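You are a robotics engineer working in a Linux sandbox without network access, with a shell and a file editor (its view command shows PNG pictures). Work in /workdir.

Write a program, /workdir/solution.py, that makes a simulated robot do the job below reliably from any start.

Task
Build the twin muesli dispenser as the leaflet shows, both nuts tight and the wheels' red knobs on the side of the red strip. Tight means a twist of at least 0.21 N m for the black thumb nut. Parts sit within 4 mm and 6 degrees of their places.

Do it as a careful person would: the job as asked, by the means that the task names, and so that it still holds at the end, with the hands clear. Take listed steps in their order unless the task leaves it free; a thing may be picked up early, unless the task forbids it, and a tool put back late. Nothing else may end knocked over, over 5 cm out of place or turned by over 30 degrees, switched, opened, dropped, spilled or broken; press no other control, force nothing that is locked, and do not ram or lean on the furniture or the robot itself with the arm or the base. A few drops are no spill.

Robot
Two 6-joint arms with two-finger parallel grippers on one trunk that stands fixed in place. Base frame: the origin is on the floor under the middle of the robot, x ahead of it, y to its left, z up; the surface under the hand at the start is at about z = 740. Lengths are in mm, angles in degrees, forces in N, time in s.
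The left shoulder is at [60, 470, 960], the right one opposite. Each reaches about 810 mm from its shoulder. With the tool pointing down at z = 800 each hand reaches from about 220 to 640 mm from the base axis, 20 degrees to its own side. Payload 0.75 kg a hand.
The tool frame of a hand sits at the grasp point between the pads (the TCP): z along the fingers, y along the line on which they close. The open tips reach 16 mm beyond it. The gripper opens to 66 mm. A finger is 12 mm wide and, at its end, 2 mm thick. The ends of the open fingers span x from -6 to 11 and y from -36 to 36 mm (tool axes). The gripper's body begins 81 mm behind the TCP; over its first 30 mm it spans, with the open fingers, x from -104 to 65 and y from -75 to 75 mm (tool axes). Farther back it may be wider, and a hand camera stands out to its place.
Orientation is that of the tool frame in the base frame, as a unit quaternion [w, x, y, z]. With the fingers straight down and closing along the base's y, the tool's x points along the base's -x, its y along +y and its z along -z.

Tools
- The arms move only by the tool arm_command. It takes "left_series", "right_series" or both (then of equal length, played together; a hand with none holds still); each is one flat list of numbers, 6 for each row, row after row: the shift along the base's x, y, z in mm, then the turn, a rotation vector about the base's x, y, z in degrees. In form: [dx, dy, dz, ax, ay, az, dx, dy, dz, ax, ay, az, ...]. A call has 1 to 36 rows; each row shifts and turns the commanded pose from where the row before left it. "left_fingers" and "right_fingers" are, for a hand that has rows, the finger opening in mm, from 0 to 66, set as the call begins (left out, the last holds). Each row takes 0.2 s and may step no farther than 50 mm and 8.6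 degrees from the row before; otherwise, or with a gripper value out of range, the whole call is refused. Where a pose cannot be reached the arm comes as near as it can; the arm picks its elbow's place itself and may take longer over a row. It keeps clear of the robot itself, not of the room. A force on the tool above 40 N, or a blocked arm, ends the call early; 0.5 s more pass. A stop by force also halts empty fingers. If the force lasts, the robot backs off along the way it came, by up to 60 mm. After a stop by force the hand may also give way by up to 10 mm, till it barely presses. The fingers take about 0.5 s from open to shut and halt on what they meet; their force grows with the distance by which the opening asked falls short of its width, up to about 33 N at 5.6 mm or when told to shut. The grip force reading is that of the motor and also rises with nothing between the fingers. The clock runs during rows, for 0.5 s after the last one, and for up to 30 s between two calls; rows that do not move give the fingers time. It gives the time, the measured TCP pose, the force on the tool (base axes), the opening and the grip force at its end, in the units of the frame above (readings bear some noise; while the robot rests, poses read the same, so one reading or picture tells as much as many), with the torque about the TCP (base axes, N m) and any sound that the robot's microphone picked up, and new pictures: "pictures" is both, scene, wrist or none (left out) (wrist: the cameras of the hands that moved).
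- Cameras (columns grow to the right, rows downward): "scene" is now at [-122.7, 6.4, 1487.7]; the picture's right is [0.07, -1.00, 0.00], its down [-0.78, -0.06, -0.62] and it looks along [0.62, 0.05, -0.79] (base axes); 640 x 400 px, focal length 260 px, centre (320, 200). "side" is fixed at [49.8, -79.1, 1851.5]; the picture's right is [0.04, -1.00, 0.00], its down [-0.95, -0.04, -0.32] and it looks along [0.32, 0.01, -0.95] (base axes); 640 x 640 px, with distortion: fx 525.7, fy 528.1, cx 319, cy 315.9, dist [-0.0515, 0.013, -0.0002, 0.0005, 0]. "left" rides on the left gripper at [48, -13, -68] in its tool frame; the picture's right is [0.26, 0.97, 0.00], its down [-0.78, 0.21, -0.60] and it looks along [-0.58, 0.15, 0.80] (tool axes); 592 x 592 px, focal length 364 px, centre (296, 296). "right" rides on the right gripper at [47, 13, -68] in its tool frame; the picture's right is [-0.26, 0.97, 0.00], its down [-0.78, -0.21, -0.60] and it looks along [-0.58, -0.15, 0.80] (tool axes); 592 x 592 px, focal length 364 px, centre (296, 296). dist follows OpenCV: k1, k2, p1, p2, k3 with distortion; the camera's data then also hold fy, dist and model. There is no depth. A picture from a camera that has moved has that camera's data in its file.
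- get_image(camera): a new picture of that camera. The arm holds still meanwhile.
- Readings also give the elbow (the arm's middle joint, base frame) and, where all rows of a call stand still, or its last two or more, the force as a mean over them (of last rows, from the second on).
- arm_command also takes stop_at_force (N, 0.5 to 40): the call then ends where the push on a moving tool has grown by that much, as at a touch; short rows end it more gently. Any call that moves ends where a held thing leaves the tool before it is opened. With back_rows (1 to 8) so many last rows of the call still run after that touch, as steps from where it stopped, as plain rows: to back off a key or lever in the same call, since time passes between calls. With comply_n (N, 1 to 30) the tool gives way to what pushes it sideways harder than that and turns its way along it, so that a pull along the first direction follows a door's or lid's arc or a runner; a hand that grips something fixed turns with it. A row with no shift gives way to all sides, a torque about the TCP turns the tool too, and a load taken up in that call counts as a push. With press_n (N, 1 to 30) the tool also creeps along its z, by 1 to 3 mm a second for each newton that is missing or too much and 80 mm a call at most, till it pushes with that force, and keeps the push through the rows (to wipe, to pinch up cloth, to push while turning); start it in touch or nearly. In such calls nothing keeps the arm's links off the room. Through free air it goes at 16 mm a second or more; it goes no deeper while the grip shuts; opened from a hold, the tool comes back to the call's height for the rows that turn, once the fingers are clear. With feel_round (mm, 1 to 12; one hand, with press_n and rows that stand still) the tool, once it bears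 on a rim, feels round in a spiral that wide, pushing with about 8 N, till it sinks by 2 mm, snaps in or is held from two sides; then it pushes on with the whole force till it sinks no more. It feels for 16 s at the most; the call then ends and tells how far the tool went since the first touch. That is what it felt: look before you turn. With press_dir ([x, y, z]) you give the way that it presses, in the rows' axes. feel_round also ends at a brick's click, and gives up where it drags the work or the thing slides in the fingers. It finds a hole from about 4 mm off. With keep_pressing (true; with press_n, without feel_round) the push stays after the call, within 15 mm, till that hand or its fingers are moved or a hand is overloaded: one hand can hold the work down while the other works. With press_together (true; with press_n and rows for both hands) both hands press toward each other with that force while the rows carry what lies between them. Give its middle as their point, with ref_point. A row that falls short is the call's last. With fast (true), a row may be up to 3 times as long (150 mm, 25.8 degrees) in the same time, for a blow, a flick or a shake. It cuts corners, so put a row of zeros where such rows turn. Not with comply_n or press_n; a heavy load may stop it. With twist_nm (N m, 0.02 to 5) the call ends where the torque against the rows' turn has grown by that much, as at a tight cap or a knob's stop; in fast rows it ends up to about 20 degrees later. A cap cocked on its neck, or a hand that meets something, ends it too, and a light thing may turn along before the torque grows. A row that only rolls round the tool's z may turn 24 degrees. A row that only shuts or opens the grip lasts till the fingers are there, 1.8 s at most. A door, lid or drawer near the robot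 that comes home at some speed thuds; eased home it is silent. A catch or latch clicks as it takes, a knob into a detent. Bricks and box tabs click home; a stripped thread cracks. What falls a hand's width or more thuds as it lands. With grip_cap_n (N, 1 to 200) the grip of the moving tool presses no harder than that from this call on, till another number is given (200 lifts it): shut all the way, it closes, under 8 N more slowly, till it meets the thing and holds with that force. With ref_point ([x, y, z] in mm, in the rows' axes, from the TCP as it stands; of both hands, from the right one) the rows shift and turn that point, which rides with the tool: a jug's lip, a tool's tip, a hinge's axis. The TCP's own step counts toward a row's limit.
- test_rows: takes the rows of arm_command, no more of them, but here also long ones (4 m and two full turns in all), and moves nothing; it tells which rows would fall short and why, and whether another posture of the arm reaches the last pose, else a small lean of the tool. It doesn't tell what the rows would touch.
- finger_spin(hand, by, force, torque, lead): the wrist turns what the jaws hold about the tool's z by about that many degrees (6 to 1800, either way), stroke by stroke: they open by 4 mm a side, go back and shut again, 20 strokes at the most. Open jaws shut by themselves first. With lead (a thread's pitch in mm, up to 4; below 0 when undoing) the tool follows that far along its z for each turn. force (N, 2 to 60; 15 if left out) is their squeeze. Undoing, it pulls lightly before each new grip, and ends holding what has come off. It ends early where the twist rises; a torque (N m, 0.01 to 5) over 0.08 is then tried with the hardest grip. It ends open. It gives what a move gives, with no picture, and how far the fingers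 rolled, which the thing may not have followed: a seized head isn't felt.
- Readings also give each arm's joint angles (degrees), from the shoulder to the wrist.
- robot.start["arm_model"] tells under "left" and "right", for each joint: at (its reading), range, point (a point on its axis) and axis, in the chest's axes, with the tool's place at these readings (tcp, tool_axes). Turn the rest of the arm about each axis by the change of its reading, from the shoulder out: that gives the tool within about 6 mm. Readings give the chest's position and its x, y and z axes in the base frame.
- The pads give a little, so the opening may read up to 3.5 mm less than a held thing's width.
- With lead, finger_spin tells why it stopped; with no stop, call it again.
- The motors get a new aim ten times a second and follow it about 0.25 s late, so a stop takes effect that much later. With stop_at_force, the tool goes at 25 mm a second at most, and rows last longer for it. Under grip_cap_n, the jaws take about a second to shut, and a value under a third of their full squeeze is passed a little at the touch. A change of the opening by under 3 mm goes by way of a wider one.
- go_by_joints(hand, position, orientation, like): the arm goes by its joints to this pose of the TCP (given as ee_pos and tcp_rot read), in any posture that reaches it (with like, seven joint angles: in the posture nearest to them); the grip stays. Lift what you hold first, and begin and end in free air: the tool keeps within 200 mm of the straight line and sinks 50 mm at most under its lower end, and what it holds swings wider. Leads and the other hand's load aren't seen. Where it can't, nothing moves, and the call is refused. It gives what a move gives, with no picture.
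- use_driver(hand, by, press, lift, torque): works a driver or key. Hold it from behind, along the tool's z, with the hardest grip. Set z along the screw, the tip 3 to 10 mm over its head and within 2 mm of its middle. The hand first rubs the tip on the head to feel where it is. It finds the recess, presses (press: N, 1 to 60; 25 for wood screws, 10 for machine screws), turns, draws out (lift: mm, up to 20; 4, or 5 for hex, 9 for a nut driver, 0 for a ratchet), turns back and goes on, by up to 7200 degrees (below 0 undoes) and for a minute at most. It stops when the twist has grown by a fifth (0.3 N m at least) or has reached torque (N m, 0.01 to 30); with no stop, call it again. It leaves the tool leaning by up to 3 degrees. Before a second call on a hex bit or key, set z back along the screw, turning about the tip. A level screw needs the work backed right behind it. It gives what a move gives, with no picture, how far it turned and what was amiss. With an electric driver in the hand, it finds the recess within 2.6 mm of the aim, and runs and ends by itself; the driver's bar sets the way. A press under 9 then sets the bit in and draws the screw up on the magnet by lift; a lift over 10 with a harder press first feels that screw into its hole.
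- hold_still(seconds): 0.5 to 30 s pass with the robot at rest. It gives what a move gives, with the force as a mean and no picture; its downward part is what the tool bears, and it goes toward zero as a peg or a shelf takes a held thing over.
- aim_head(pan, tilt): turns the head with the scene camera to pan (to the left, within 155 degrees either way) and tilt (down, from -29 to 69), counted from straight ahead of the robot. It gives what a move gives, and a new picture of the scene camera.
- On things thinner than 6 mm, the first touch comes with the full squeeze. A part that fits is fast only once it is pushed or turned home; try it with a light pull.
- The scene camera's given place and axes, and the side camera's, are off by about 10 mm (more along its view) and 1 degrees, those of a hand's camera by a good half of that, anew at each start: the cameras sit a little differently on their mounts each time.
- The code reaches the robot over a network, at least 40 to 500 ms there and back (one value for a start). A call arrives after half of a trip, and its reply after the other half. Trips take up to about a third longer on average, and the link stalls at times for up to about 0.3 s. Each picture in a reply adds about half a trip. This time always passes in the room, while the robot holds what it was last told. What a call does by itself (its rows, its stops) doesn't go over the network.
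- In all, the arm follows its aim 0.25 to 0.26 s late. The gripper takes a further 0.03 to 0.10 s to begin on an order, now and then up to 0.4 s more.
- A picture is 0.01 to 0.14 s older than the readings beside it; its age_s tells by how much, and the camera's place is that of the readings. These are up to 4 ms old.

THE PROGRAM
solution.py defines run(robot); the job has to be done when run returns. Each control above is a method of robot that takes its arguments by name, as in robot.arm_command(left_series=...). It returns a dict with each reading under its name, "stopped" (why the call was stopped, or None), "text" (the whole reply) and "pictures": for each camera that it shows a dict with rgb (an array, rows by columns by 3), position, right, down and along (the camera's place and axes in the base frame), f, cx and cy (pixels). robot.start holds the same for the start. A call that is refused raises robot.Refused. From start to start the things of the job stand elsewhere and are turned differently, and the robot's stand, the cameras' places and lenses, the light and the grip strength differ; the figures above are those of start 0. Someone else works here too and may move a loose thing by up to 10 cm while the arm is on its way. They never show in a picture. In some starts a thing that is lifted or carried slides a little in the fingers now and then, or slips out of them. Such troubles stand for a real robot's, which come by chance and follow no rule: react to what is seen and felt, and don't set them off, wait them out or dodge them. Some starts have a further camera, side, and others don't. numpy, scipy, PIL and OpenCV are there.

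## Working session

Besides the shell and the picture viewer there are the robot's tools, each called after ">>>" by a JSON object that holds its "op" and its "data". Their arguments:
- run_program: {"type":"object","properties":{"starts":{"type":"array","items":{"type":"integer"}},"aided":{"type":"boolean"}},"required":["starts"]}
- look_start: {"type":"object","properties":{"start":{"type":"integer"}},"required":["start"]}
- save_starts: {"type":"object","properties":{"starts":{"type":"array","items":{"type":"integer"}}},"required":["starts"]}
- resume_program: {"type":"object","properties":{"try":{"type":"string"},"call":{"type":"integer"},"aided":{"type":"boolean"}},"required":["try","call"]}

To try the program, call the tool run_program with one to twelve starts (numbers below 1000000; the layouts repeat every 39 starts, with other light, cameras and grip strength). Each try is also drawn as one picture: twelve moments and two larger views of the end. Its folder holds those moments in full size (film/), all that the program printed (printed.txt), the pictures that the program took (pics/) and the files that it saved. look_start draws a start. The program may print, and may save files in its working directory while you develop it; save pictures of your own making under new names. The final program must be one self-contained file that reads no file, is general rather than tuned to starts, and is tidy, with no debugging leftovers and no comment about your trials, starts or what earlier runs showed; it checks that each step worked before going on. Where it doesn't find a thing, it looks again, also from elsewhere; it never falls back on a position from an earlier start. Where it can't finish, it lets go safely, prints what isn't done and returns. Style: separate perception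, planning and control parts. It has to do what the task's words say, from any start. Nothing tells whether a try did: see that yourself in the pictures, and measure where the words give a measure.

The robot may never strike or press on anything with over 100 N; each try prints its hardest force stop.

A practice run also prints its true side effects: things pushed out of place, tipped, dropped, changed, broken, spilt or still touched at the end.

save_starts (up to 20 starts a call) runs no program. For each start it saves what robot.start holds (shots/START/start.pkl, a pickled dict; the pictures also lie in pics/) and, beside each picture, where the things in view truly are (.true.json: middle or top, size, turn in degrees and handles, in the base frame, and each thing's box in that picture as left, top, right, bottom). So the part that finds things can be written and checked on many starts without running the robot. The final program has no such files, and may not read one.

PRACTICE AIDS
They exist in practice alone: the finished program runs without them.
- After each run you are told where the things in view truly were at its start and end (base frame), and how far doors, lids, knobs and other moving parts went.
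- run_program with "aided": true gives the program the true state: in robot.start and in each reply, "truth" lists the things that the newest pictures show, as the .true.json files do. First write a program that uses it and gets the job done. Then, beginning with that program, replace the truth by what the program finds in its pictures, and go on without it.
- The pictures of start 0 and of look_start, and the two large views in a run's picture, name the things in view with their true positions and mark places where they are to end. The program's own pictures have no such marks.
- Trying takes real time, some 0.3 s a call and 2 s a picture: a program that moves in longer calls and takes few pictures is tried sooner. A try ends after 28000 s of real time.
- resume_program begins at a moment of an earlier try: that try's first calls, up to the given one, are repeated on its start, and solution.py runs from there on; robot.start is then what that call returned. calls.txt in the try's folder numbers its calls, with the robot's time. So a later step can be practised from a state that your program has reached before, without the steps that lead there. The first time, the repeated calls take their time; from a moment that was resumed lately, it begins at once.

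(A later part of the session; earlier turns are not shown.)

```bash
cd /workdir && cat src/50_grips.py src/55_planner.py
```

```text
# ---------------------------------------------------------------------------
# Planning: the leaflet's steps, and the ways to hold each part
# ---------------------------------------------------------------------------

NUT_SEAT, THREAD_PITCH, THREAD_LENGTH = 103.8, 1.25, 7.5


@dataclass(eq=False)
class Step:
    """A step of the leaflet: a kind of part, what it sits on, and its places along and above the base.

    The gates are the heights over its place at which the part may catch, at its guiding points.
    """
    kind: Kind
    support: Kind
    offsets: tuple
    height: float
    gates: list
    play: float
    guides: list

    def spreads(self):
        """How far a seated part may be shifted and turned from its place, along the base's axes."""
        if self.kind is WHEEL:
            return 0.8, 1.8, 0.4, 0.5, 60, 1.5
        if self.kind is NUT:
            return 0.3, 0.3, 3.0, 2.0, 2.0, 60
        return self.play, self.play, 0.3, 0.4, 0.4, 2.5 if self.kind.period else 60


STEPS = [
    Step(CUP, BASE, pair(50), 13.8, [5.1], 1.5, [(0, 0, 0)]),
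    Step(PILLAR, BASE, pair(135), 13.8, [108.2], 0.5, [(0, 0, 0), (0, 0, 40)]),
    Step(YOKE, BASE, (0,), 93.8, [28.2, 10.0], 0.7, [(-135, 0, 0), (135, 0, 0)]),
    Step(NUT, BASE, pair(135), NUT_SEAT + THREAD_LENGTH, [18.2 - THREAD_LENGTH], 0.3, [(0, 0, 0), (0, 0, 15)]),
    Step(CHAMBER, YOKE, pair(50), 91.5, [12.3], 1.3, [(-17, -17, 0), (17, 17, 0)]),
    Step(WHEEL, CHAMBER, pair(50), 131.3, [55.2], 1.5, [(0, -26, 0), (0, 26, 0)]),
    Step(HOPPER, CHAMBER, pair(50), 157.4, [8.1], 1.3, [(-23, -23, 0), (23, 23, 0)]),
    Step(LID, HOPPER, pair(50), 257.3, [8.1], 3.0, [(0, 0, 0)]),
]


@dataclass(eq=False)
class Goal:
    """Where a part is to go, after any of some turns: a pose on its support, or on the table if it has none."""
    local: np.ndarray
    turns: list
    step: Step = None
    support: Thing = None

    def placement(self):
        return self.local if self.support is None else self.support.placement() @ self.local

    def entry(self):
        return self.step.gates[0] if self.step else 0.0


@dataclass(eq=False)
class Place:
    """A place in the dispenser, and the part that was put there."""
    step: Step
    offset: float
    part: Thing = None
    tight: bool = False

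    def __str__(self):
        return f"the {self.step.kind.name} at {self.offset:+} mm along the base"

    def local(self):
        return pose((self.offset, 0, self.step.height - self.tight * THREAD_LENGTH))

    def filled(self):
        return self.part is not None and isinstance(self.part.parent, Thing)

    def done(self):
        return self.filled() and (self.tight or self.step.kind is not NUT)


class Agenda:
    """The dispenser's places in the leaflet's order."""

    def __init__(self, world):
        self.world = world
        self.places = [Place(step, offset) for step in STEPS for offset in step.offsets]

    def undone(self):
        return [place for place in self.places if not place.done()]

    def fill(self, place, part):
        for other in self.places:
            if other.part is part:
                other.part, other.tight = None, False
        place.part, place.tight = part, False

    def goal(self, place):
        step = place.step
        turns = [spun(1, angle) for angle in range(0, 360, 15)] if step.kind is WHEEL else step.kind.twins
        for below in self.places:
            if below.step.kind is step.support and below.offset in (0, place.offset) and below.filled():
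                return Goal(inverse(below.local()) @ place.local(), turns, step, below.part)
        return Goal(place.local(), turns, step, self.world.base)

    def part_for(self, place, taken=()):
        """The loose part that was meant for a place, else the one that lies farthest towards its side."""
        base = inverse(self.world.base.placement())
        loose = [thing for thing in self.world.all(place.step.kind)
                 if thing.located and thing.parent is None and thing not in taken]
        if place.part in loose:
            return place.part
        return max(loose, key=lambda thing: place.offset * carry(base, thing.centre())[0], default=None)


DOWN = np.diag([-1.0, 1.0, -1.0])
FROM_ABOVE = (0, 10, 20, 30, 35, 40, 45, 50, 60, -10, -20, -30, -40, -50)
FROM_BELOW = (-60, 70, -70, 90, -90, 110, -110, 125, -125, 135, -135, 150, -150, 180)
ALL_ROUND = FROM_ABOVE + FROM_BELOW


@dataclass(eq=False)
class Grip:
    """The tool's pose in a part's frame, the part's width there and the opening that passes over it.

    With a drop, the part is let go so far above its place, and slides down the rest of the way.
    A skew grip turns the part as the fingers close; the swing is that motion, in the part's frame.
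    """
    tool: np.ndarray
    width: float
    opening: float
    cost: float
    drop: float
    swing: np.ndarray

    def passes(self, shape):
        """Whether the open hand is clear of the part."""
        part = shape, np.eye(4)
        return (gap_between((jaws_shape(self.opening), self.tool), part, 1) >= 1
                and gap_between((gripper_shape(1), self.tool), part, 4) >= 4)


def grips(point, yaws, width, opening, cost=0.0, tilts=FROM_ABOVE, best_tilt=10, drop=0.0, skew=0.0,
          frame=np.eye(4), pad=PAD):
    """Grips with the pads at this point, tilted about the line on which they close."""
    swing = pose(point, about(2, skew)) @ pose(np.negative(point))
    return [Grip(frame @ pose(point, about(2, yaw + skew) @ about(1, -tilt) @ DOWN) @ pose(-pad), width, opening,
                 cost + min(((tilt - best_tilt) / (40 if tilt > best_tilt else 25)) ** 2, 6), drop, swing)
            for yaw in yaws for tilt in tilts]


GRIPS = {
    CUP: grips((0, 0, 28), [0], 52.5, 66, tilts=ALL_ROUND),
    PILLAR: grips((0, 0, 64), [0], 23.6, 44, tilts=ALL_ROUND),
    YOKE: [grip for x in range(-60, 61, 20) for grip in grips((x, 0, 8.5), [0], 57.6, 66, abs(x) / 10)]
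    + grips((0, 0, 8.5), [90], 62.6, 66, 8),
    NUT: grips((0, 0, 11.5), [0], 29.4, 48, best_tilt=0) + grips((0, 0, 8.5), [0], 29.4, 48, 2, FROM_BELOW),
    CHAMBER: grips((0, 0, 58), [90], 55.8, 66, 0, ALL_ROUND) + grips((-16, 0, 58), [0], 55.8, 66, 2.5, ALL_ROUND)
    + [grip for skew in (0, 15, -15, 30, -30)
       for grip in grips((26.2, 0, 67), pair(90), 3.3, 30, 12 + abs(skew) / 10, (0, 30, 40, 50), skew=skew)],
    WHEEL: [grip for roll in range(0, 60, 15) for drop in (0, 15)
            for grip in grips((0, -46, 0), pair(90), 29.0, 46, drop / 5, drop=drop, frame=spun(1, roll))]
    + [grip for y in (-10, 12) for grip in grips((0, y, 0), pair(90), 42.0, 58, 8)],
    HOPPER: [grip for angle in range(0, 90, 15)
             for grip in grips((0, 39.5, 97), (0, 180), 4.2, 26, frame=spun(2, angle))]
    + grips((0, 0, 7), [0], 56, 66, 6, FROM_BELOW),
    LID: grips((0, 0, 22), [0], 20.8, 42),
}
TWISTING_GRIPS = grips((0, 0, 10.5), [0], 29.4, 46, tilts=(0, 8, -8, 16, -16, 24, -24, 32, 40), best_tilt=0,
                       pad=PAD - (2.5, 0, 0))


@functools.cache
def grips_for(kind):
    return [grip for grip in GRIPS[kind] if grip.passes(kind.shape)]


# ---------------------------------------------------------------------------
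# Planning: free postures and routes
# ---------------------------------------------------------------------------

def trunk_shape():
    shape = Shape()
    shape.block((-100, 177), pair(620), (770, 835), BLACK)
    for side in pair(470):
        shape.drum((100, 70), (835, 900), BLACK, frame=pose((60, side, 0)), outline=False)
    return shape.finish()


TRUNK = trunk_shape()
HOVER, LIFT, ABOVE = 55.0, 30.0, 18.0
EASY, FEASIBLE = 14.0, 40.0


def gap_between(one, other, limit):
    """Roughly the distance between two bodies, each a shape and a pose; the limit if it is more."""
    apart = np.linalg.norm(carry(one[1], one[0].middle) - carry(other[1], other[0].middle))
    if apart < one[0].radius + other[0].radius + limit:
        for (shape, placement), (solid, frame) in (one, other), (other, one):
            points = carry(inverse(frame) @ placement, shape.skin)
            points = points[np.all((points > solid.low - limit) & (points < solid.high + limit), 1)]
            if len(points):
                limit = min(limit, solid.clearance(points).min())
    return limit


def height_of(body):
    return carry(body[1], body[0].hull)[:, 2].min() - TABLE


def backed(tools, distance):
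    return tools @ pose((0, 0, -distance))


def lifted(frames, height):
    return pose(height * UP) @ frames


def strain(hand, tools):
    """The cost of the posture at each tool pose; infinite where it is out of reach."""
    joints = hand.joints_for(tools)
    room = hand.linkage.room(joints)
    tilt = np.degrees(np.arccos(np.clip(-tools[..., 2, 2], -1, 1)))
    cost = (np.maximum(25 - room, 0) / 14) ** 2 + (tilt / 35) ** 2 + (joints[..., 5] / 200) ** 2
    return np.where((room > 0) & (tilt < 75), cost + (joints[..., 3] / 90) ** 2, np.inf)


def arm_gap(hand, joints, opening, obstacles, limit, load=None):
    """How near an arm in this posture, or its load, comes to the obstacles, the table or the trunk."""
    jaws, gripper, forearm, _ = hand.bodies(joints, opening)
    bodies = [jaws, gripper, forearm] + ([(load.shape, jaws[1] @ load.local)] if load else [])
    limit = min(limit, height_of(jaws) + 12, *map(height_of, bodies[1:]))
    for body, obstacle in itertools.product(bodies, obstacles + [(TRUNK, np.eye(4))]):
        if limit > 0:
            limit = gap_between(body, obstacle, limit)
    return limit


class Site:
    """The ways to hold a part at one place, where it may have any of some poses."""

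    def __init__(self, hands, grips, poses, obstacles, entry=0.0):
        self.hands, self.grips, self.obstacles, self.place = hands, grips, obstacles, poses[0, :3, 3]
        tools = np.array([lifted(poses, grip.drop if entry else 0) @ grip.tool for grip in grips])
        top = lifted(poses @ np.array([grip.tool for grip in grips])[:, None], max(entry + ABOVE, LIFT))
        self.stations = np.stack([tools, backed(tools, HOVER / 2), backed(tools, HOVER), top], 2)
        self.strains = {hand: strain(hand, self.stations).max(-1) for hand in hands}
        self.known = {}

    def best(self, hand, g):
        """The cost and the index of the best pose for a hand with grip g; tight places cost more."""
        if (hand, g) not in self.known:
            best, strains = (np.inf, -1), self.strains[hand][g]
            for index in np.argsort(strains):
                if strains[index] < best[0]:
                    best = min(best, (strains[index] + self.tightness(hand, g, index), index))
            self.known[hand, g] = best
        return self.known[hand, g]

    def tightness(self, hand, g, index):
        opening, tools, gap = self.grips[g].opening, self.stations[g, index], 12.0
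        if height_of((hand.jaws(opening), tools[0])) < 1:
            return np.inf
        for tool in tools:
            gap = arm_gap(hand, hand.joints_for(tool), opening, self.obstacles, gap)
            if gap < 2:
                return np.inf
        return ((12 - gap) / 6) ** 2


@dataclass
class Transfer:
    """A hand, a grip, and which of the part's poses it takes at either site."""
    cost: float
    hand: Hand
    grip: Grip
    twin: int
    turn: int


def transfer(source, target, limit=np.inf):
    """The best way from one site to another with one grip, for less than the limit; None if there is none."""
    own, best = np.array([grip.cost for grip in source.grips]), None
    options = [(bound, hand, g) for hand in source.hands
               for g, bound in enumerate(own + source.strains[hand].min(1) + target.strains[hand].min(1))]
    for bound, hand, g in sorted(options, key=lambda option: option[0]):
        if bound >= limit:
            break
        picking, index = source.best(hand, g)
        if picking < limit and (cost := own[g] + picking + target.best(hand, g)[0]) < limit:
            limit = cost
            best = Transfer(cost, hand, source.grips[g], index, target.best(hand, g)[1])
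    return best


@dataclass
class Stroke:
    """A hand, its grip on a nut, and how far it can turn the nut with that grip."""
    hand: Hand
    grip: Grip
    angle: float


class Planner:
    def __init__(self, world):
        self.world = world
        self.random = np.random.default_rng(0)

    def obstacles(self, *ignored, moved=None):
        """The shapes and poses of the things at rest, some of them perhaps at other poses."""
        return [(thing.shape, (moved or {}).get(thing, thing.placement())) for thing in self.world.things
                if thing.located and not thing.held() and thing not in ignored]

    def gap(self, hand):
        return arm_gap(hand, hand.joints, None, self.obstacles(), 30, self.world.load(hand))

    def site(self, thing, goal=None, obstacles=None):
        """The site of a part where it is, or at a goal."""
        goal = goal or Goal(thing.placement(), thing.kind.twins)
        return Site(self.world.hands, grips_for(thing.kind), goal.placement() @ np.array(goal.turns),
                    obstacles or self.obstacles(thing), goal.entry())

    def forecast(self, agenda):
        """For each loose part, its sites on the table and in the dispenser once the earlier parts are in."""
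        sites, moved = {}, {}
        for place in agenda.places:
            thing = None if place.filled() else agenda.part_for(place, moved)
            if thing:
                obstacles, goal = self.obstacles(thing, moved=moved), agenda.goal(place)
                sites[thing] = self.site(thing, None, obstacles), self.site(thing, goal, obstacles)
                moved[thing] = goal.placement()
        return sites

    def free_spots(self, thing):
        """Places on the table, amid the things, where this one could stand clear of the others."""
        hull = ConvexHull(np.array(self.world.extent)[:, :2]).equations
        spots = np.array([(x, y, TABLE) for x in range(250, 600, 25) for y in range(-500, 501, 25)])
        spots = spots[(spots[:, :2] @ hull[:, :2].T + hull[:, 2]).max(1) < 10]
        for shape, placement in self.obstacles(thing):
            footprint = ConvexHull(carry(placement, shape.hull)[:, :2]).equations
            needed = np.ptp(thing.shape.hull, axis=0)[:2].min() / 2 + 28
            spots = spots[(spots[:, :2] @ footprint[:, :2].T + footprint[:, 2]).max(1) > needed]
        return spots

    def stops(self, thing, spots, rest):
        """Goals on the table at these spots, in this rest, that leave room all round."""
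        obstacles, middle = self.obstacles(thing), carry(rest, thing.shape.middle) * (1, 1, 0)
        for spot, yaw in itertools.product(spots, np.arange(0, thing.kind.yaw_period(rest) or 1, 30)):
            placement = pose(spot, about(2, yaw)) @ pose(-middle) @ rest
            if min(gap_between((thing.shape, placement), other, 20) for other in obstacles) >= 20:
                yield Goal(placement, thing.kind.twins)

    def handy_spots(self, thing, places, away_from=None):
        """A choice of free spots, in easy reach of the arms nearest to some places; those near the thing first."""
        shoulders = [min((hand.linkage.shoulder for hand in self.world.hands),
                         key=lambda shoulder: np.linalg.norm(shoulder - place)) for place in places]
        spots = [spot for spot in self.free_spots(thing)
                 if not away_from or np.linalg.norm(spot - away_from.centre()) > 130]
        spots.sort(key=lambda spot: np.linalg.norm(spot - thing.centre()) + sum(
            max(np.linalg.norm(spot - shoulder) - 500, 0) ** 2 / 10 for shoulder in shoulders))
        return spots[:3] + spots[3:80:8]

    def relay(self, thing, target, rest, limit=FEASIBLE, away_from=None):
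        """A goal on the table, in this rest, by way of which a part gets to a site; or None."""
        source, best = self.site(thing), None
        if not all(transfer(site, site) for site in (source, target)):
            return None
        for goal in self.stops(thing, self.handy_spots(thing, (source.place, target.place), away_from), rest):
            first = transfer(source, self.site(thing, goal), limit)
            onward = first and transfer(self.site(thing, goal, target.obstacles), target, limit - first.cost)
            if onward:
                best, limit = goal, first.cost + onward.cost - 0.5
        return best

    def righting(self, thing):
        """A goal on the table that takes a fallen part a step nearer to standing upright, or None."""
        spots, rests = self.handy_spots(thing, [thing.centre()])[::3], thing.kind.rests
        for count, rest in enumerate(rests):
            better = [goal.local for other in rests[:count or 1] for goal in self.stops(thing, spots, other)]
            goal = better and self.relay(thing, self.site(thing, Goal(np.eye(4), better)), rest, 2 * FEASIBLE)
            if goal:
                return goal
        return None

    def blocker(self, thing):
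        """A loose neighbour without which a part could be picked, or None."""
        loose = [other for other in self.world.things if other.located and other.parent is None
                 and other.kind in GRIPS and other is not thing]
        loose.sort(key=lambda other: gap_between(*((t.shape, t.placement()) for t in (thing, other)), 200))
        for other in loose[:4]:
            site = self.site(thing, None, self.obstacles(thing, other))
            if transfer(site, site):
                return other
        return None

    def preparation(self, agenda, settled):
        """A part and a goal on the table for it that make a later step easier, if there is such a move."""
        sites = self.forecast(agenda)
        for thing, (source, target) in sites.items():
            if thing.stands() and (thing in settled or transfer(source, target, EASY)):
                continue
            direct = thing.stands() and transfer(source, target)
            if thing.stands():
                goal = self.relay(thing, target, thing.kind.rests[0], direct.cost if direct else 2 * FEASIBLE)
            else:
                goal = self.righting(thing)
            if goal:
                return thing, goal
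            blocker = not direct and not transfer(source, source) and self.blocker(thing)
            if blocker in sites.keys() - settled:
                goal = self.relay(blocker, sites[blocker][1], blocker.kind.rests[0], away_from=thing)
                if goal:
                    return blocker, goal
            if direct:
                settled.add(thing)
        return None, None

    def best_turn(self, hand, grip, goal):
        """The cost and the index of the goal's best turn for the load, as it lies in the fingers now."""
        load = self.world.load(hand)
        grip = replace(grip, tool=inverse(load.local))
        poses = goal.placement() @ np.array(goal.turns)
        return Site([hand], [grip], poses, self.obstacles(), goal.entry()).best(hand, 0)

    def aside(self, hand, grip):
        """A goal on the table for the load and its best turn: upright, else in another rest, else as it hangs."""
        load, home = self.world.load(hand), hand.linkage.shoulder * (0, 0.6, 0) + (400, 0, TABLE)
        spots = sorted(self.free_spots(load), key=lambda spot: np.linalg.norm(spot - home))
        for rest in load.kind.rests + [lifted(grounded(load.shape, DOWN @ load.local[:3, :3]), 6)]:
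            best, least = None, np.inf
            for count, goal in enumerate(self.stops(load, spots[::5] + spots, rest)):
                cost, index = self.best_turn(hand, grip, goal)
                if cost < least:
                    best, least = (goal, index), cost
                if least < count / 4 or count > 400:
                    break
            if best:
                return best
        return None

    def stroke(self, nut):
        """The best way to turn a nut on its rod: a long stroke with an upright hand. None if there is none."""
        obstacles, best, merit = self.obstacles(nut, self.world.base), None, -np.inf
        turns = np.array([spun(2, -yaw) for yaw in range(0, 720, 8)])
        for grip, hand in itertools.product(TWISTING_GRIPS, self.world.hands):
            tools = nut.placement() @ turns @ grip.tool
            postures, penalty = hand.joints_for(tools), 3 * (180 - lean(grip.tool))
            free = hand.linkage.room(postures) > 4
            free &= hand.linkage.room(hand.joints_for(backed(tools, HOVER / 2))) > 0
            if min(4 * free.sum(), 288) - penalty <= merit:
                continue
            free[:45] = free[45:] = [ok and arm_gap(hand, joints, grip.opening, obstacles, 3) >= 3
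                                     for ok, joints in zip(free[:45], postures)]
            linked = free[:-1] & free[1:] & (np.abs(np.diff(postures, axis=0)).max(1) < 20)
            for first in range(45):
                length = np.r_[linked[first:], False].argmin()
                angle = 8 * min(length, 36)
                if angle >= 24 and angle - penalty > merit:
                    start = turns[first + max(length - 36, 0) // 2] @ grip.tool
                    best, merit = Stroke(hand, replace(grip, tool=start), angle), angle - penalty
        return best

    def viewpoint(self, hand, spot, tried=()):
        """The cost and posture of a look at a spot from a direction other than those tried, and the direction."""
        eye, ray = hand.camera.local[:3, 3], hand.camera.local[:3, :3] @ unit((0, -0.3, 1))
        tools = np.array([pose(spot, about(2, yaw) @ about(1, -tilt) @ DOWN) @ pose(-eye - far * ray)
                          for yaw in range(0, 360, 20) for tilt in range(-40, 21, 10) for far in (280, 340)])
        rays, postures = tools[:, :3, :3] @ ray, hand.joints_for(tools)
        costs = 0.5 * strain(hand, tools) + 8 * np.maximum(rays[:, 2] + 0.9, 0)
        costs += np.linalg.norm(postures - hand.joints, axis=1) / 150
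        for direction in tried:
            costs += 20 * np.maximum(rays @ direction - 0.8, 0)
        obstacles = self.obstacles()
        for index in np.argsort(costs)[:np.isfinite(costs).sum()]:
            if arm_gap(hand, postures[index], 66, obstacles, 35, self.world.load(hand)) >= 35:
                return costs[index], postures[index], rays[index]
        return np.inf, None, None

    def route(self, hand, end, opening):
        """Postures that lead clear of everything from the present one to the end; None if none are found."""
        start, load, obstacles = hand.joints, self.world.load(hand), self.obstacles()

        def gap(joints):
            return arm_gap(hand, joints, opening, obstacles, 22, load)

        ends = [(hand.tool(joints)[:3, 3], gap(joints) - 3) for joints in (start, end)]

        def free(path):
            for a, b in zip(path, path[1:]):
                count = math.ceil(np.abs((b - a) * (10, 10, 9, 4, 4, 3)).sum() / 22)
                for joints in self.random.permutation(np.linspace(a, b, count + 1)[1:]):
                    place = hand.tool(joints)[:3, 3]
                    needed = min(22, *(near + 0.15 * np.linalg.norm(place - point) for point, near in ends))
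                    if hand.linkage.room(joints) < -8 or gap(joints) < needed:
                        return False
            return True

        def raised(joints, angle):
            joints = joints + angle * np.array([0, -1, 0.2, 0, 0.8, 0])
            return np.clip(joints, hand.linkage.LOWEST, hand.linkage.HIGHEST)

        if free([start, end]):
            return [end]
        angles = sorted(itertools.product((0, 5, 10, 16, 24, 34), repeat=2), key=lambda two: 3 * max(two) + sum(two))
        for first, last in angles[1:]:
            path = [start, raised(start, first), raised(end, last), end]
            if free(path):
                return path[1:]
        for _ in range(150):
            vias = [raised(joints + self.random.normal(0, (7, 5, 12, 12, 12, 15)), self.random.uniform(0, 35))
                    for joints in (start, end)]
            if free([start, *vias, end]):
                return [*vias, end]
        return None
```

```bash
cd /workdir && cat src/35_linkage.py src/45_world.py src/27_kinds.py
```

```text
# ---------------------------------------------------------------------------
# Kinematics
# ---------------------------------------------------------------------------

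class Linkage:
    """An arm's six joints: waist, shoulder, elbow, forearm roll, wrist pitch and wrist roll."""

    UPPER_ARM, FOREARM, TOOL = np.array([59.55, 0.0, 300.0]), 300.0, 199.75
    STRAIGHT_ELBOW = heading((UPPER_ARM[2], UPPER_ARM[0]))
    LOWEST = np.array([-100.0, -90.0, STRAIGHT_ELBOW + 12, -120.0, 10.0, -171.0])
    HIGHEST = np.array([100.0, 69.0, 165.0, 120.0, 122.0, 171.0])

    def __init__(self, side):
        """The side is 1 for the right arm and -1 for the left."""
        self.shoulder = np.array([60.0, -470.0 * side, 960.0])
        self.senses = np.array([side, 1, 1, side, 1, side])

    def links(self, joints):
        """The tool's pose, and a point and the direction of each joint's axis."""
        point, rotation, points, axes = self.shoulder, np.eye(3), [], []
        offsets = {2: self.UPPER_ARM, 3: self.FOREARM * UP}
        for k, (axis, angle) in enumerate(zip((2, 1, 1, 2, 1, 2), joints)):
            if k in offsets:
                point = point + rotation @ offsets[k]
            rotation = rotation @ about(axis, angle)
            points.append(point)
            axes.append(rotation[:, axis])
        return pose(point + self.TOOL * rotation[:, 2], rotation), np.array(points), np.array(axes)

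    def tool(self, joints):
        return self.links(joints)[0]

    def jacobian(self, joints):
        tool, points, axes = self.links(joints)
        return np.c_[np.radians(np.cross(axes, tool[:3, 3] - points)), axes].T

    def loads(self, joints):
        """Roughly, the torque of the links' weight about each joint, in N m."""
        tool, points, axes = self.links(joints)
        centres = np.array([points[1] + points[2], points[2] + points[3], 1.2 * points[3] + 0.8 * tool[:3, 3]]) / 2
        weights = np.array([7.8, 6.9, 7.8]) * (np.arange(6)[:, None] <= np.array([1, 2, 5]))
        moments = (weights[..., None] * (centres - points[:, None])).sum(1)
        return (np.cross(moments, -UP) * axes).sum(1) / 1000

    def joints(self, tools):
        """The joint angles for one tool pose or many; out of reach, the elbow comes out straight."""
        wrist = tools[..., :3, 3] - self.TOOL * tools[..., :3, 2] - self.shoulder
        waist = np.arctan2(wrist[..., 1], wrist[..., 0])
        out, upper = np.hypot(wrist[..., 0], wrist[..., 1]), np.linalg.norm(self.UPPER_ARM)
        cosine = (out ** 2 + wrist[..., 2] ** 2 - upper ** 2 - self.FOREARM ** 2) / (2 * upper * self.FOREARM)
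        bend = np.arccos(np.clip(cosine, -1, 1))
        rise = np.arctan2(out, wrist[..., 2])
        rise = rise - np.arctan2(self.FOREARM * np.sin(bend), upper + self.FOREARM * np.cos(bend))
        forearm = Rotation.from_euler("ZY", np.stack([waist, rise + bend], -1).reshape(-1, 2)).as_matrix()
        hand = np.swapaxes(forearm.reshape(tools[..., :3, :3].shape), -1, -2) @ tools[..., :3, :3]
        angles = np.stack([waist, rise, bend, np.arctan2(hand[..., 1, 2], hand[..., 0, 2]),
                           np.arccos(np.clip(hand[..., 2, 2], -1, 1)),
                           np.arctan2(hand[..., 2, 1], -hand[..., 2, 0])], -1)
        return np.degrees(angles) + self.STRAIGHT_ELBOW * np.array([0, -1, 1, 0, 0, 0])

    def room(self, joints):
        """How many degrees the joints are from the nearest of their limits."""
        return np.minimum(joints - self.LOWEST, self.HIGHEST - joints).min(-1)


# ---------------------------------------------------------------------------
# Perception: what is known of the things, and how pictures change it
# ---------------------------------------------------------------------------

PAD = np.array([4.0, 0.0, 11.0])


def resting_spreads(find, shift, yaw):
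    """The doubt about a thing that rests on the table."""
    return np.array([shift, shift, 0.15, 0.1, 0.1, yaw if find.kind.yaw_period(find.placement) else 0])


class Thing(Node):
    """It is located while it has a believed place, and sure once a hand's camera has seen it there.

    A lost thing may have fallen over; its pose then tells where it was last known to be.
    Its misses count the latest pictures in which it should have shown well and did not.
    """

    def __init__(self, belief, kind):
        super().__init__(belief, pose((420, 0, TABLE)), np.zeros(6))
        self.kind, self.shape = kind, kind.shape
        self.located = self.sure = self.lost = False
        self.support, self.misses = 0.0, 0

    def centre(self):
        return carry(self.placement(), self.shape.middle)

    def held(self):
        return isinstance(self.parent, Hand)

    def landmark(self):
        return self.sure and not self.held() and (self.parent is None or self.parent.sure)

    def stands(self):
        return min(lean(self.placement() @ twin) for twin in self.kind.twins) < 15

    def distrust(self):
        self.sure, self.lost = False, True

    def lose(self):
        self.attach(None)
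        self.distrust()
        self.located = False


class World:
    def __init__(self, start):
        self.belief = Belief()
        self.hands = [Hand(self.belief, name, start) for name in ("left", "right")]
        self.neck = Node(self.belief, np.eye(4), np.zeros(6))
        self.head = Node(self.belief, np.eye(4), (9, 9, 13, 0.9, 0.9, 0.9), self.neck)
        self.things = [Thing(self.belief, kind) for kind in KINDS for _ in range(kind.count)]
        self.base = self.all(BASE)[0]
        self.extent = []
        for hand in self.hands:
            self.find_fingers(hand, start["pictures"][hand.name])

    def all(self, kind):
        return [thing for thing in self.things if thing.kind is kind]

    def load(self, hand):
        return next((thing for thing in self.things if thing.parent is hand), None)

    def unsure(self):
        return [thing for thing in self.things if not thing.sure]

    def read(self, reply):
        for hand in self.hands:
            hand.read(reply)

    def jostle(self, amount):
        """Allows for the base having slid by about so many mm."""
        self.base.loosen(amount * np.array([1, 1, 0, 0, 0, 0.4]))

    def find_fingers(self, hand, picture):
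        """Finds where the camera sits on the hand, from the fingers' outlines."""
        expected = hand.seen_from(hand.camera)[0]
        sighting = sight(View(picture), jaws_shape(hand.opening), expected, hand.doubt(hand.camera))
        if sighting is not None and sighting.support > 0.75:
            self.belief.correct(hand, hand.camera, sighting)

    def view(self, picture, camera):
        """The picture without the robot's own arms."""
        view, frame = View(picture), inverse(camera.placement())
        for hand in self.hands:
            if camera is hand.camera:
                view.hide(hand.jaws(), frame @ hand.placement(), 4)
            else:
                for shape, placement in hand.bodies(hand.joints):
                    view.hide(shape, frame @ placement, 6)
        return view

    def around(self, thing, camera):
        frame = inverse(camera.placement())
        return [(other.shape, frame @ other.placement()) for other in self.things
                if other.located and other is not thing]

    def survey(self, view, camera, accept):
        survey = Survey(view, camera.placement())
        for thing in self.things:
            if thing.landmark() or thing.held():
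                survey.explain(thing.shape, thing.placement())
        unsure = self.unsure()
        survey.search([thing.kind for thing in unsure], [thing.kind for thing in unsure if thing.lost], accept)

    def nearest(self, things, find):
        """The thing that a find most likely is."""
        def distance(thing):
            return np.linalg.norm((thing.placement() - find.placement)[:3, 3]) if thing.located else 120
        return min((thing for thing in things if thing.kind is find.kind), key=distance)

    def glimpse(self, picture):
        """Locates the unsure things roughly in a picture of the head's camera."""
        self.neck.local = stated_pose(picture)
        unsure = self.unsure()

        def accept(finds):
            find, thing = finds[0], self.nearest(unsure, finds[0])
            unsure.remove(thing)
            thing.reset(find.placement, resting_spreads(find, 50, 3))
            seen = thing.seen_from(self.head)[0]
            across = np.eye(3) - np.outer(unit(seen[:3, 3]), unit(seen[:3, 3]))
            information = block_diag(across / 9, np.zeros((3, 3)))
            self.belief.correct(thing, self.head, Sighting(seen, information, np.zeros(6)))
            thing.located, thing.sure = True, find.kind.count == 1 and not thing.lost
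            return find.placement

        self.survey(self.view(picture, self.head), self.head, accept)

    def look(self, hand, picture, focus=()):
        """Measures the load, the things in focus and a few landmarks in a hand's picture. Gives those seen."""
        hand.forget()
        camera, view, seen = hand.camera, self.view(picture, hand.camera), set()
        load = self.load(hand)
        if load and self.measure_load(view, camera, load):
            seen.add(load)
        edges = {thing: len(Outline(view, thing.shape, thing.seen_from(camera)[0], gap=5.0))
                 for thing in self.things if thing.landmark() and thing.kind is not LEAFLET}
        for thing in sorted(edges, key=lambda thing: -edges[thing]):
            assembly = [other for other in seen if self.base in (other, other.parent)]
            wanted = thing in focus or thing.parent is None or len(assembly) < 3
            if wanted and edges[thing] >= 12 and self.measure_landmark(view, camera, thing, bool(assembly)):
                seen.add(thing)
        if self.unsure():
            self.survey(view, camera, lambda finds: self.confirm(view, camera, finds, seen))
        return seen

    def sight(self, view, camera, thing):
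        behind = MAT if thing.parent is None else UNKNOWN
        sighting = sight(view, thing.shape, thing.seen_from(camera)[0], thing.doubt(camera),
                         self.around(thing, camera), behind)
        return sighting and replace(sighting, support=sighting.support / thing.kind.clarity)

    def sight_wider(self, view, camera, thing, sighting, margin, mover, *doubt):
        """Looks again with more doubt about a node that may have moved, and keeps it if that fits better."""
        covariance = self.belief.covariance.copy()
        mover.loosen(*doubt)
        wider = self.sight(view, camera, thing)
        if wider and wider.support > max(0.55, sighting.support + margin if sighting else 0):
            return wider
        self.belief.covariance = covariance
        return sighting

    def measure_load(self, view, camera, load):
        """Measures a held thing, which may have slid in the fingers."""
        load.loosen((0.1, 0.05, 0.1, 0.1, 0.2, 0.1), pose(PAD))
        sighting = self.sight(view, camera, load)
        if not sighting or sighting.support < max(0.6, 0.9 * load.support) or sighting.surprise > 16:
            sighting = self.sight_wider(view, camera, load, sighting, 0.02, load, (3, 0.7, 3, 2, 7, 2), pose(PAD))
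        if not sighting or sighting.support < 0.45:
            return False
        self.belief.correct(load, camera, sighting)
        load.support = sighting.support
        return True

    def measure_landmark(self, view, camera, thing, base_known):
        """Measures a thing at rest. One on the table is no longer sure if it should show well and does not."""
        sighting, mover = self.sight(view, camera, thing), thing.parent or thing
        if not sighting:
            return False
        poor = sighting.support < 0.6 or sighting.surprise > 20
        if poor and sighting.edges > 45 and not (mover is self.base and base_known):
            yaw = 1.5 if mover.kind.yaw_period(mover.local) else 0
            sighting = self.sight_wider(view, camera, thing, sighting, 0.1, mover, (4, 4, 0, 0, 0, yaw))
        if sighting.support > 0.5 and sighting.surprise < 30:
            self.belief.correct(thing, camera, sighting)
            thing.misses = 0
            return True
        if sighting.support < 0.35 and sighting.edges > (200 if thing is self.base else 30):
            thing.misses += 1
            if thing.parent is None:
                thing.sure = False
        return False

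    def best_match(self, view, camera, finds, leaning):
        """Of some finds, the one that fits the picture's edges best, and its sighting; None if none shows."""
        kind, frame, best = finds[0].kind, inverse(camera.placement()), None
        others = [(other.shape, frame @ other.placement()) for other in self.things if other.landmark()]
        for find in finds:
            spreads = np.maximum(resting_spreads(find, 4, 5), (6, 6, 8, 8, 8, 8) if leaning else (0, 0, 1, 0.5, 0.5, 0))
            spreads = both(frame[:3, :3]) * spreads
            square = kind is HOPPER or kind is CHAMBER and kind.yaw_period(find.placement) < 360
            for angle in range(0, kind.period if square else 1, 30 if leaning else 15):
                turned = replace(find, placement=find.placement @ spun(2, angle))
                sighting = sight(view, kind.shape, frame @ turned.placement, spreads @ spreads.T, others, MAT,
                                 6 if leaning else 2)
                if sighting and sighting.edges >= 30 and (not best or sighting.support > best[1].support):
                    best = turned, sighting
        return best and (best[0], replace(best[1], support=best[1].support / kind.clarity))

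    def confirm(self, view, camera, finds, seen):
        """Takes one of some finds for an unsure thing if its edges show, too, and gives its pose.

        A lost thing may lean on something.
        """
        thing, match = self.nearest(self.unsure(), finds[0]), self.best_match(view, camera, finds, False)
        if not match:
            return None
        (find, sighting), spreads = match, resting_spreads(match[0], 20, 10)
        if thing.lost and sighting.support < 0.8:
            match = self.best_match(view, camera, finds, True)
            if match and match[1].support > max(sighting.support + 0.1, 0.7):
                (find, sighting), spreads = match, (20, 20, 20, 15, 15, 15)
        shown = view.shows(view.project(carry(sighting.placement, thing.shape.skin))).mean()
        if (sighting.support < 0.6 or find.quality < (1.2 if sighting.support > 0.75 and thing.lost else 1.8)
                or shown < (0.3 if thing.kind.count == 1 else 0.7)):
            return None
        thing.reset(find.placement, spreads)
        self.belief.correct(thing, camera, sighting)
        thing.located, thing.sure, thing.lost, thing.misses = True, True, False, 0
        seen.add(thing)
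        return thing.placement()


# ---------------------------------------------------------------------------
# The kinds of things
# ---------------------------------------------------------------------------

def grounded(shape, rotation):
    """The pose, so turned, in which a shape just touches the plane z = 0."""
    return pose((0, 0, -(shape.hull @ rotation[2]).min()), rotation)


class Kind:
    """A kind of thing. It looks the same when turned by the period about its axis; a round one has period 0.

    The tumbles are the turns that take it from its usual rest on the table to its other ones.
    """

    def __init__(self, name, shape, material, count, period, axis=2, tumbles=(), flip=None, clarity=1.0):
        self.name, self.shape, self.material, self.count = name, shape, material, count
        self.period, self.axis, self.clarity = period, axis, clarity
        self.rests = [grounded(shape, about(*tumble)) for tumble in ((0, 0), *tumbles)]
        self.twins = [spun(axis, angle) for angle in np.arange(0, 360, period or 10)]
        if flip is not None:
            self.twins += [flip @ twin for twin in self.twins]

    def yaw_period(self, rest):
        """The same period for turns on the table."""
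        return self.period if abs(rest[2, self.axis]) > 0.99 else 360


LEAFLET = Kind("leaflet", leaflet_shape(), WHITE, 1, 360)
BASE = Kind("base", base_shape(), STEEL, 1, 360)
CUP = Kind("cup", cup_shape(), WHITE, 2, 0, tumbles=[(0, 83), (0, 180)])
PILLAR = Kind("pillar", pillar_shape(), BLACK, 2, 0, tumbles=[(0, 90)], flip=pose((0, 0, 80), about(0, 180)))
YOKE = Kind("yoke", yoke_shape(), WOOD, 1, 180)
NUT = Kind("nut", nut_shape(), BLACK, 2, 0, tumbles=[(0, 90), (0, 180)])
CHAMBER = Kind("chamber", chamber_shape(), WHITE, 2, 180, tumbles=[(0, 90), (1, 90), (0, 180)])
WHEEL = Kind("wheel", wheel_shape(), WHITE, 2, 60, axis=1, tumbles=[(0, 90)])
HOPPER = Kind("hopper", hopper_shape(), CLEAR, 2, 90, tumbles=[(0, 90), (0, 180)], clarity=0.8)
LID = Kind("lid", lid_shape(), RED, 2, 0, tumbles=[(0, 148), (0, 180)])
KINDS = [LEAFLET, BASE, YOKE, CUP, PILLAR, NUT, CHAMBER, WHEEL, HOPPER, LID]
```

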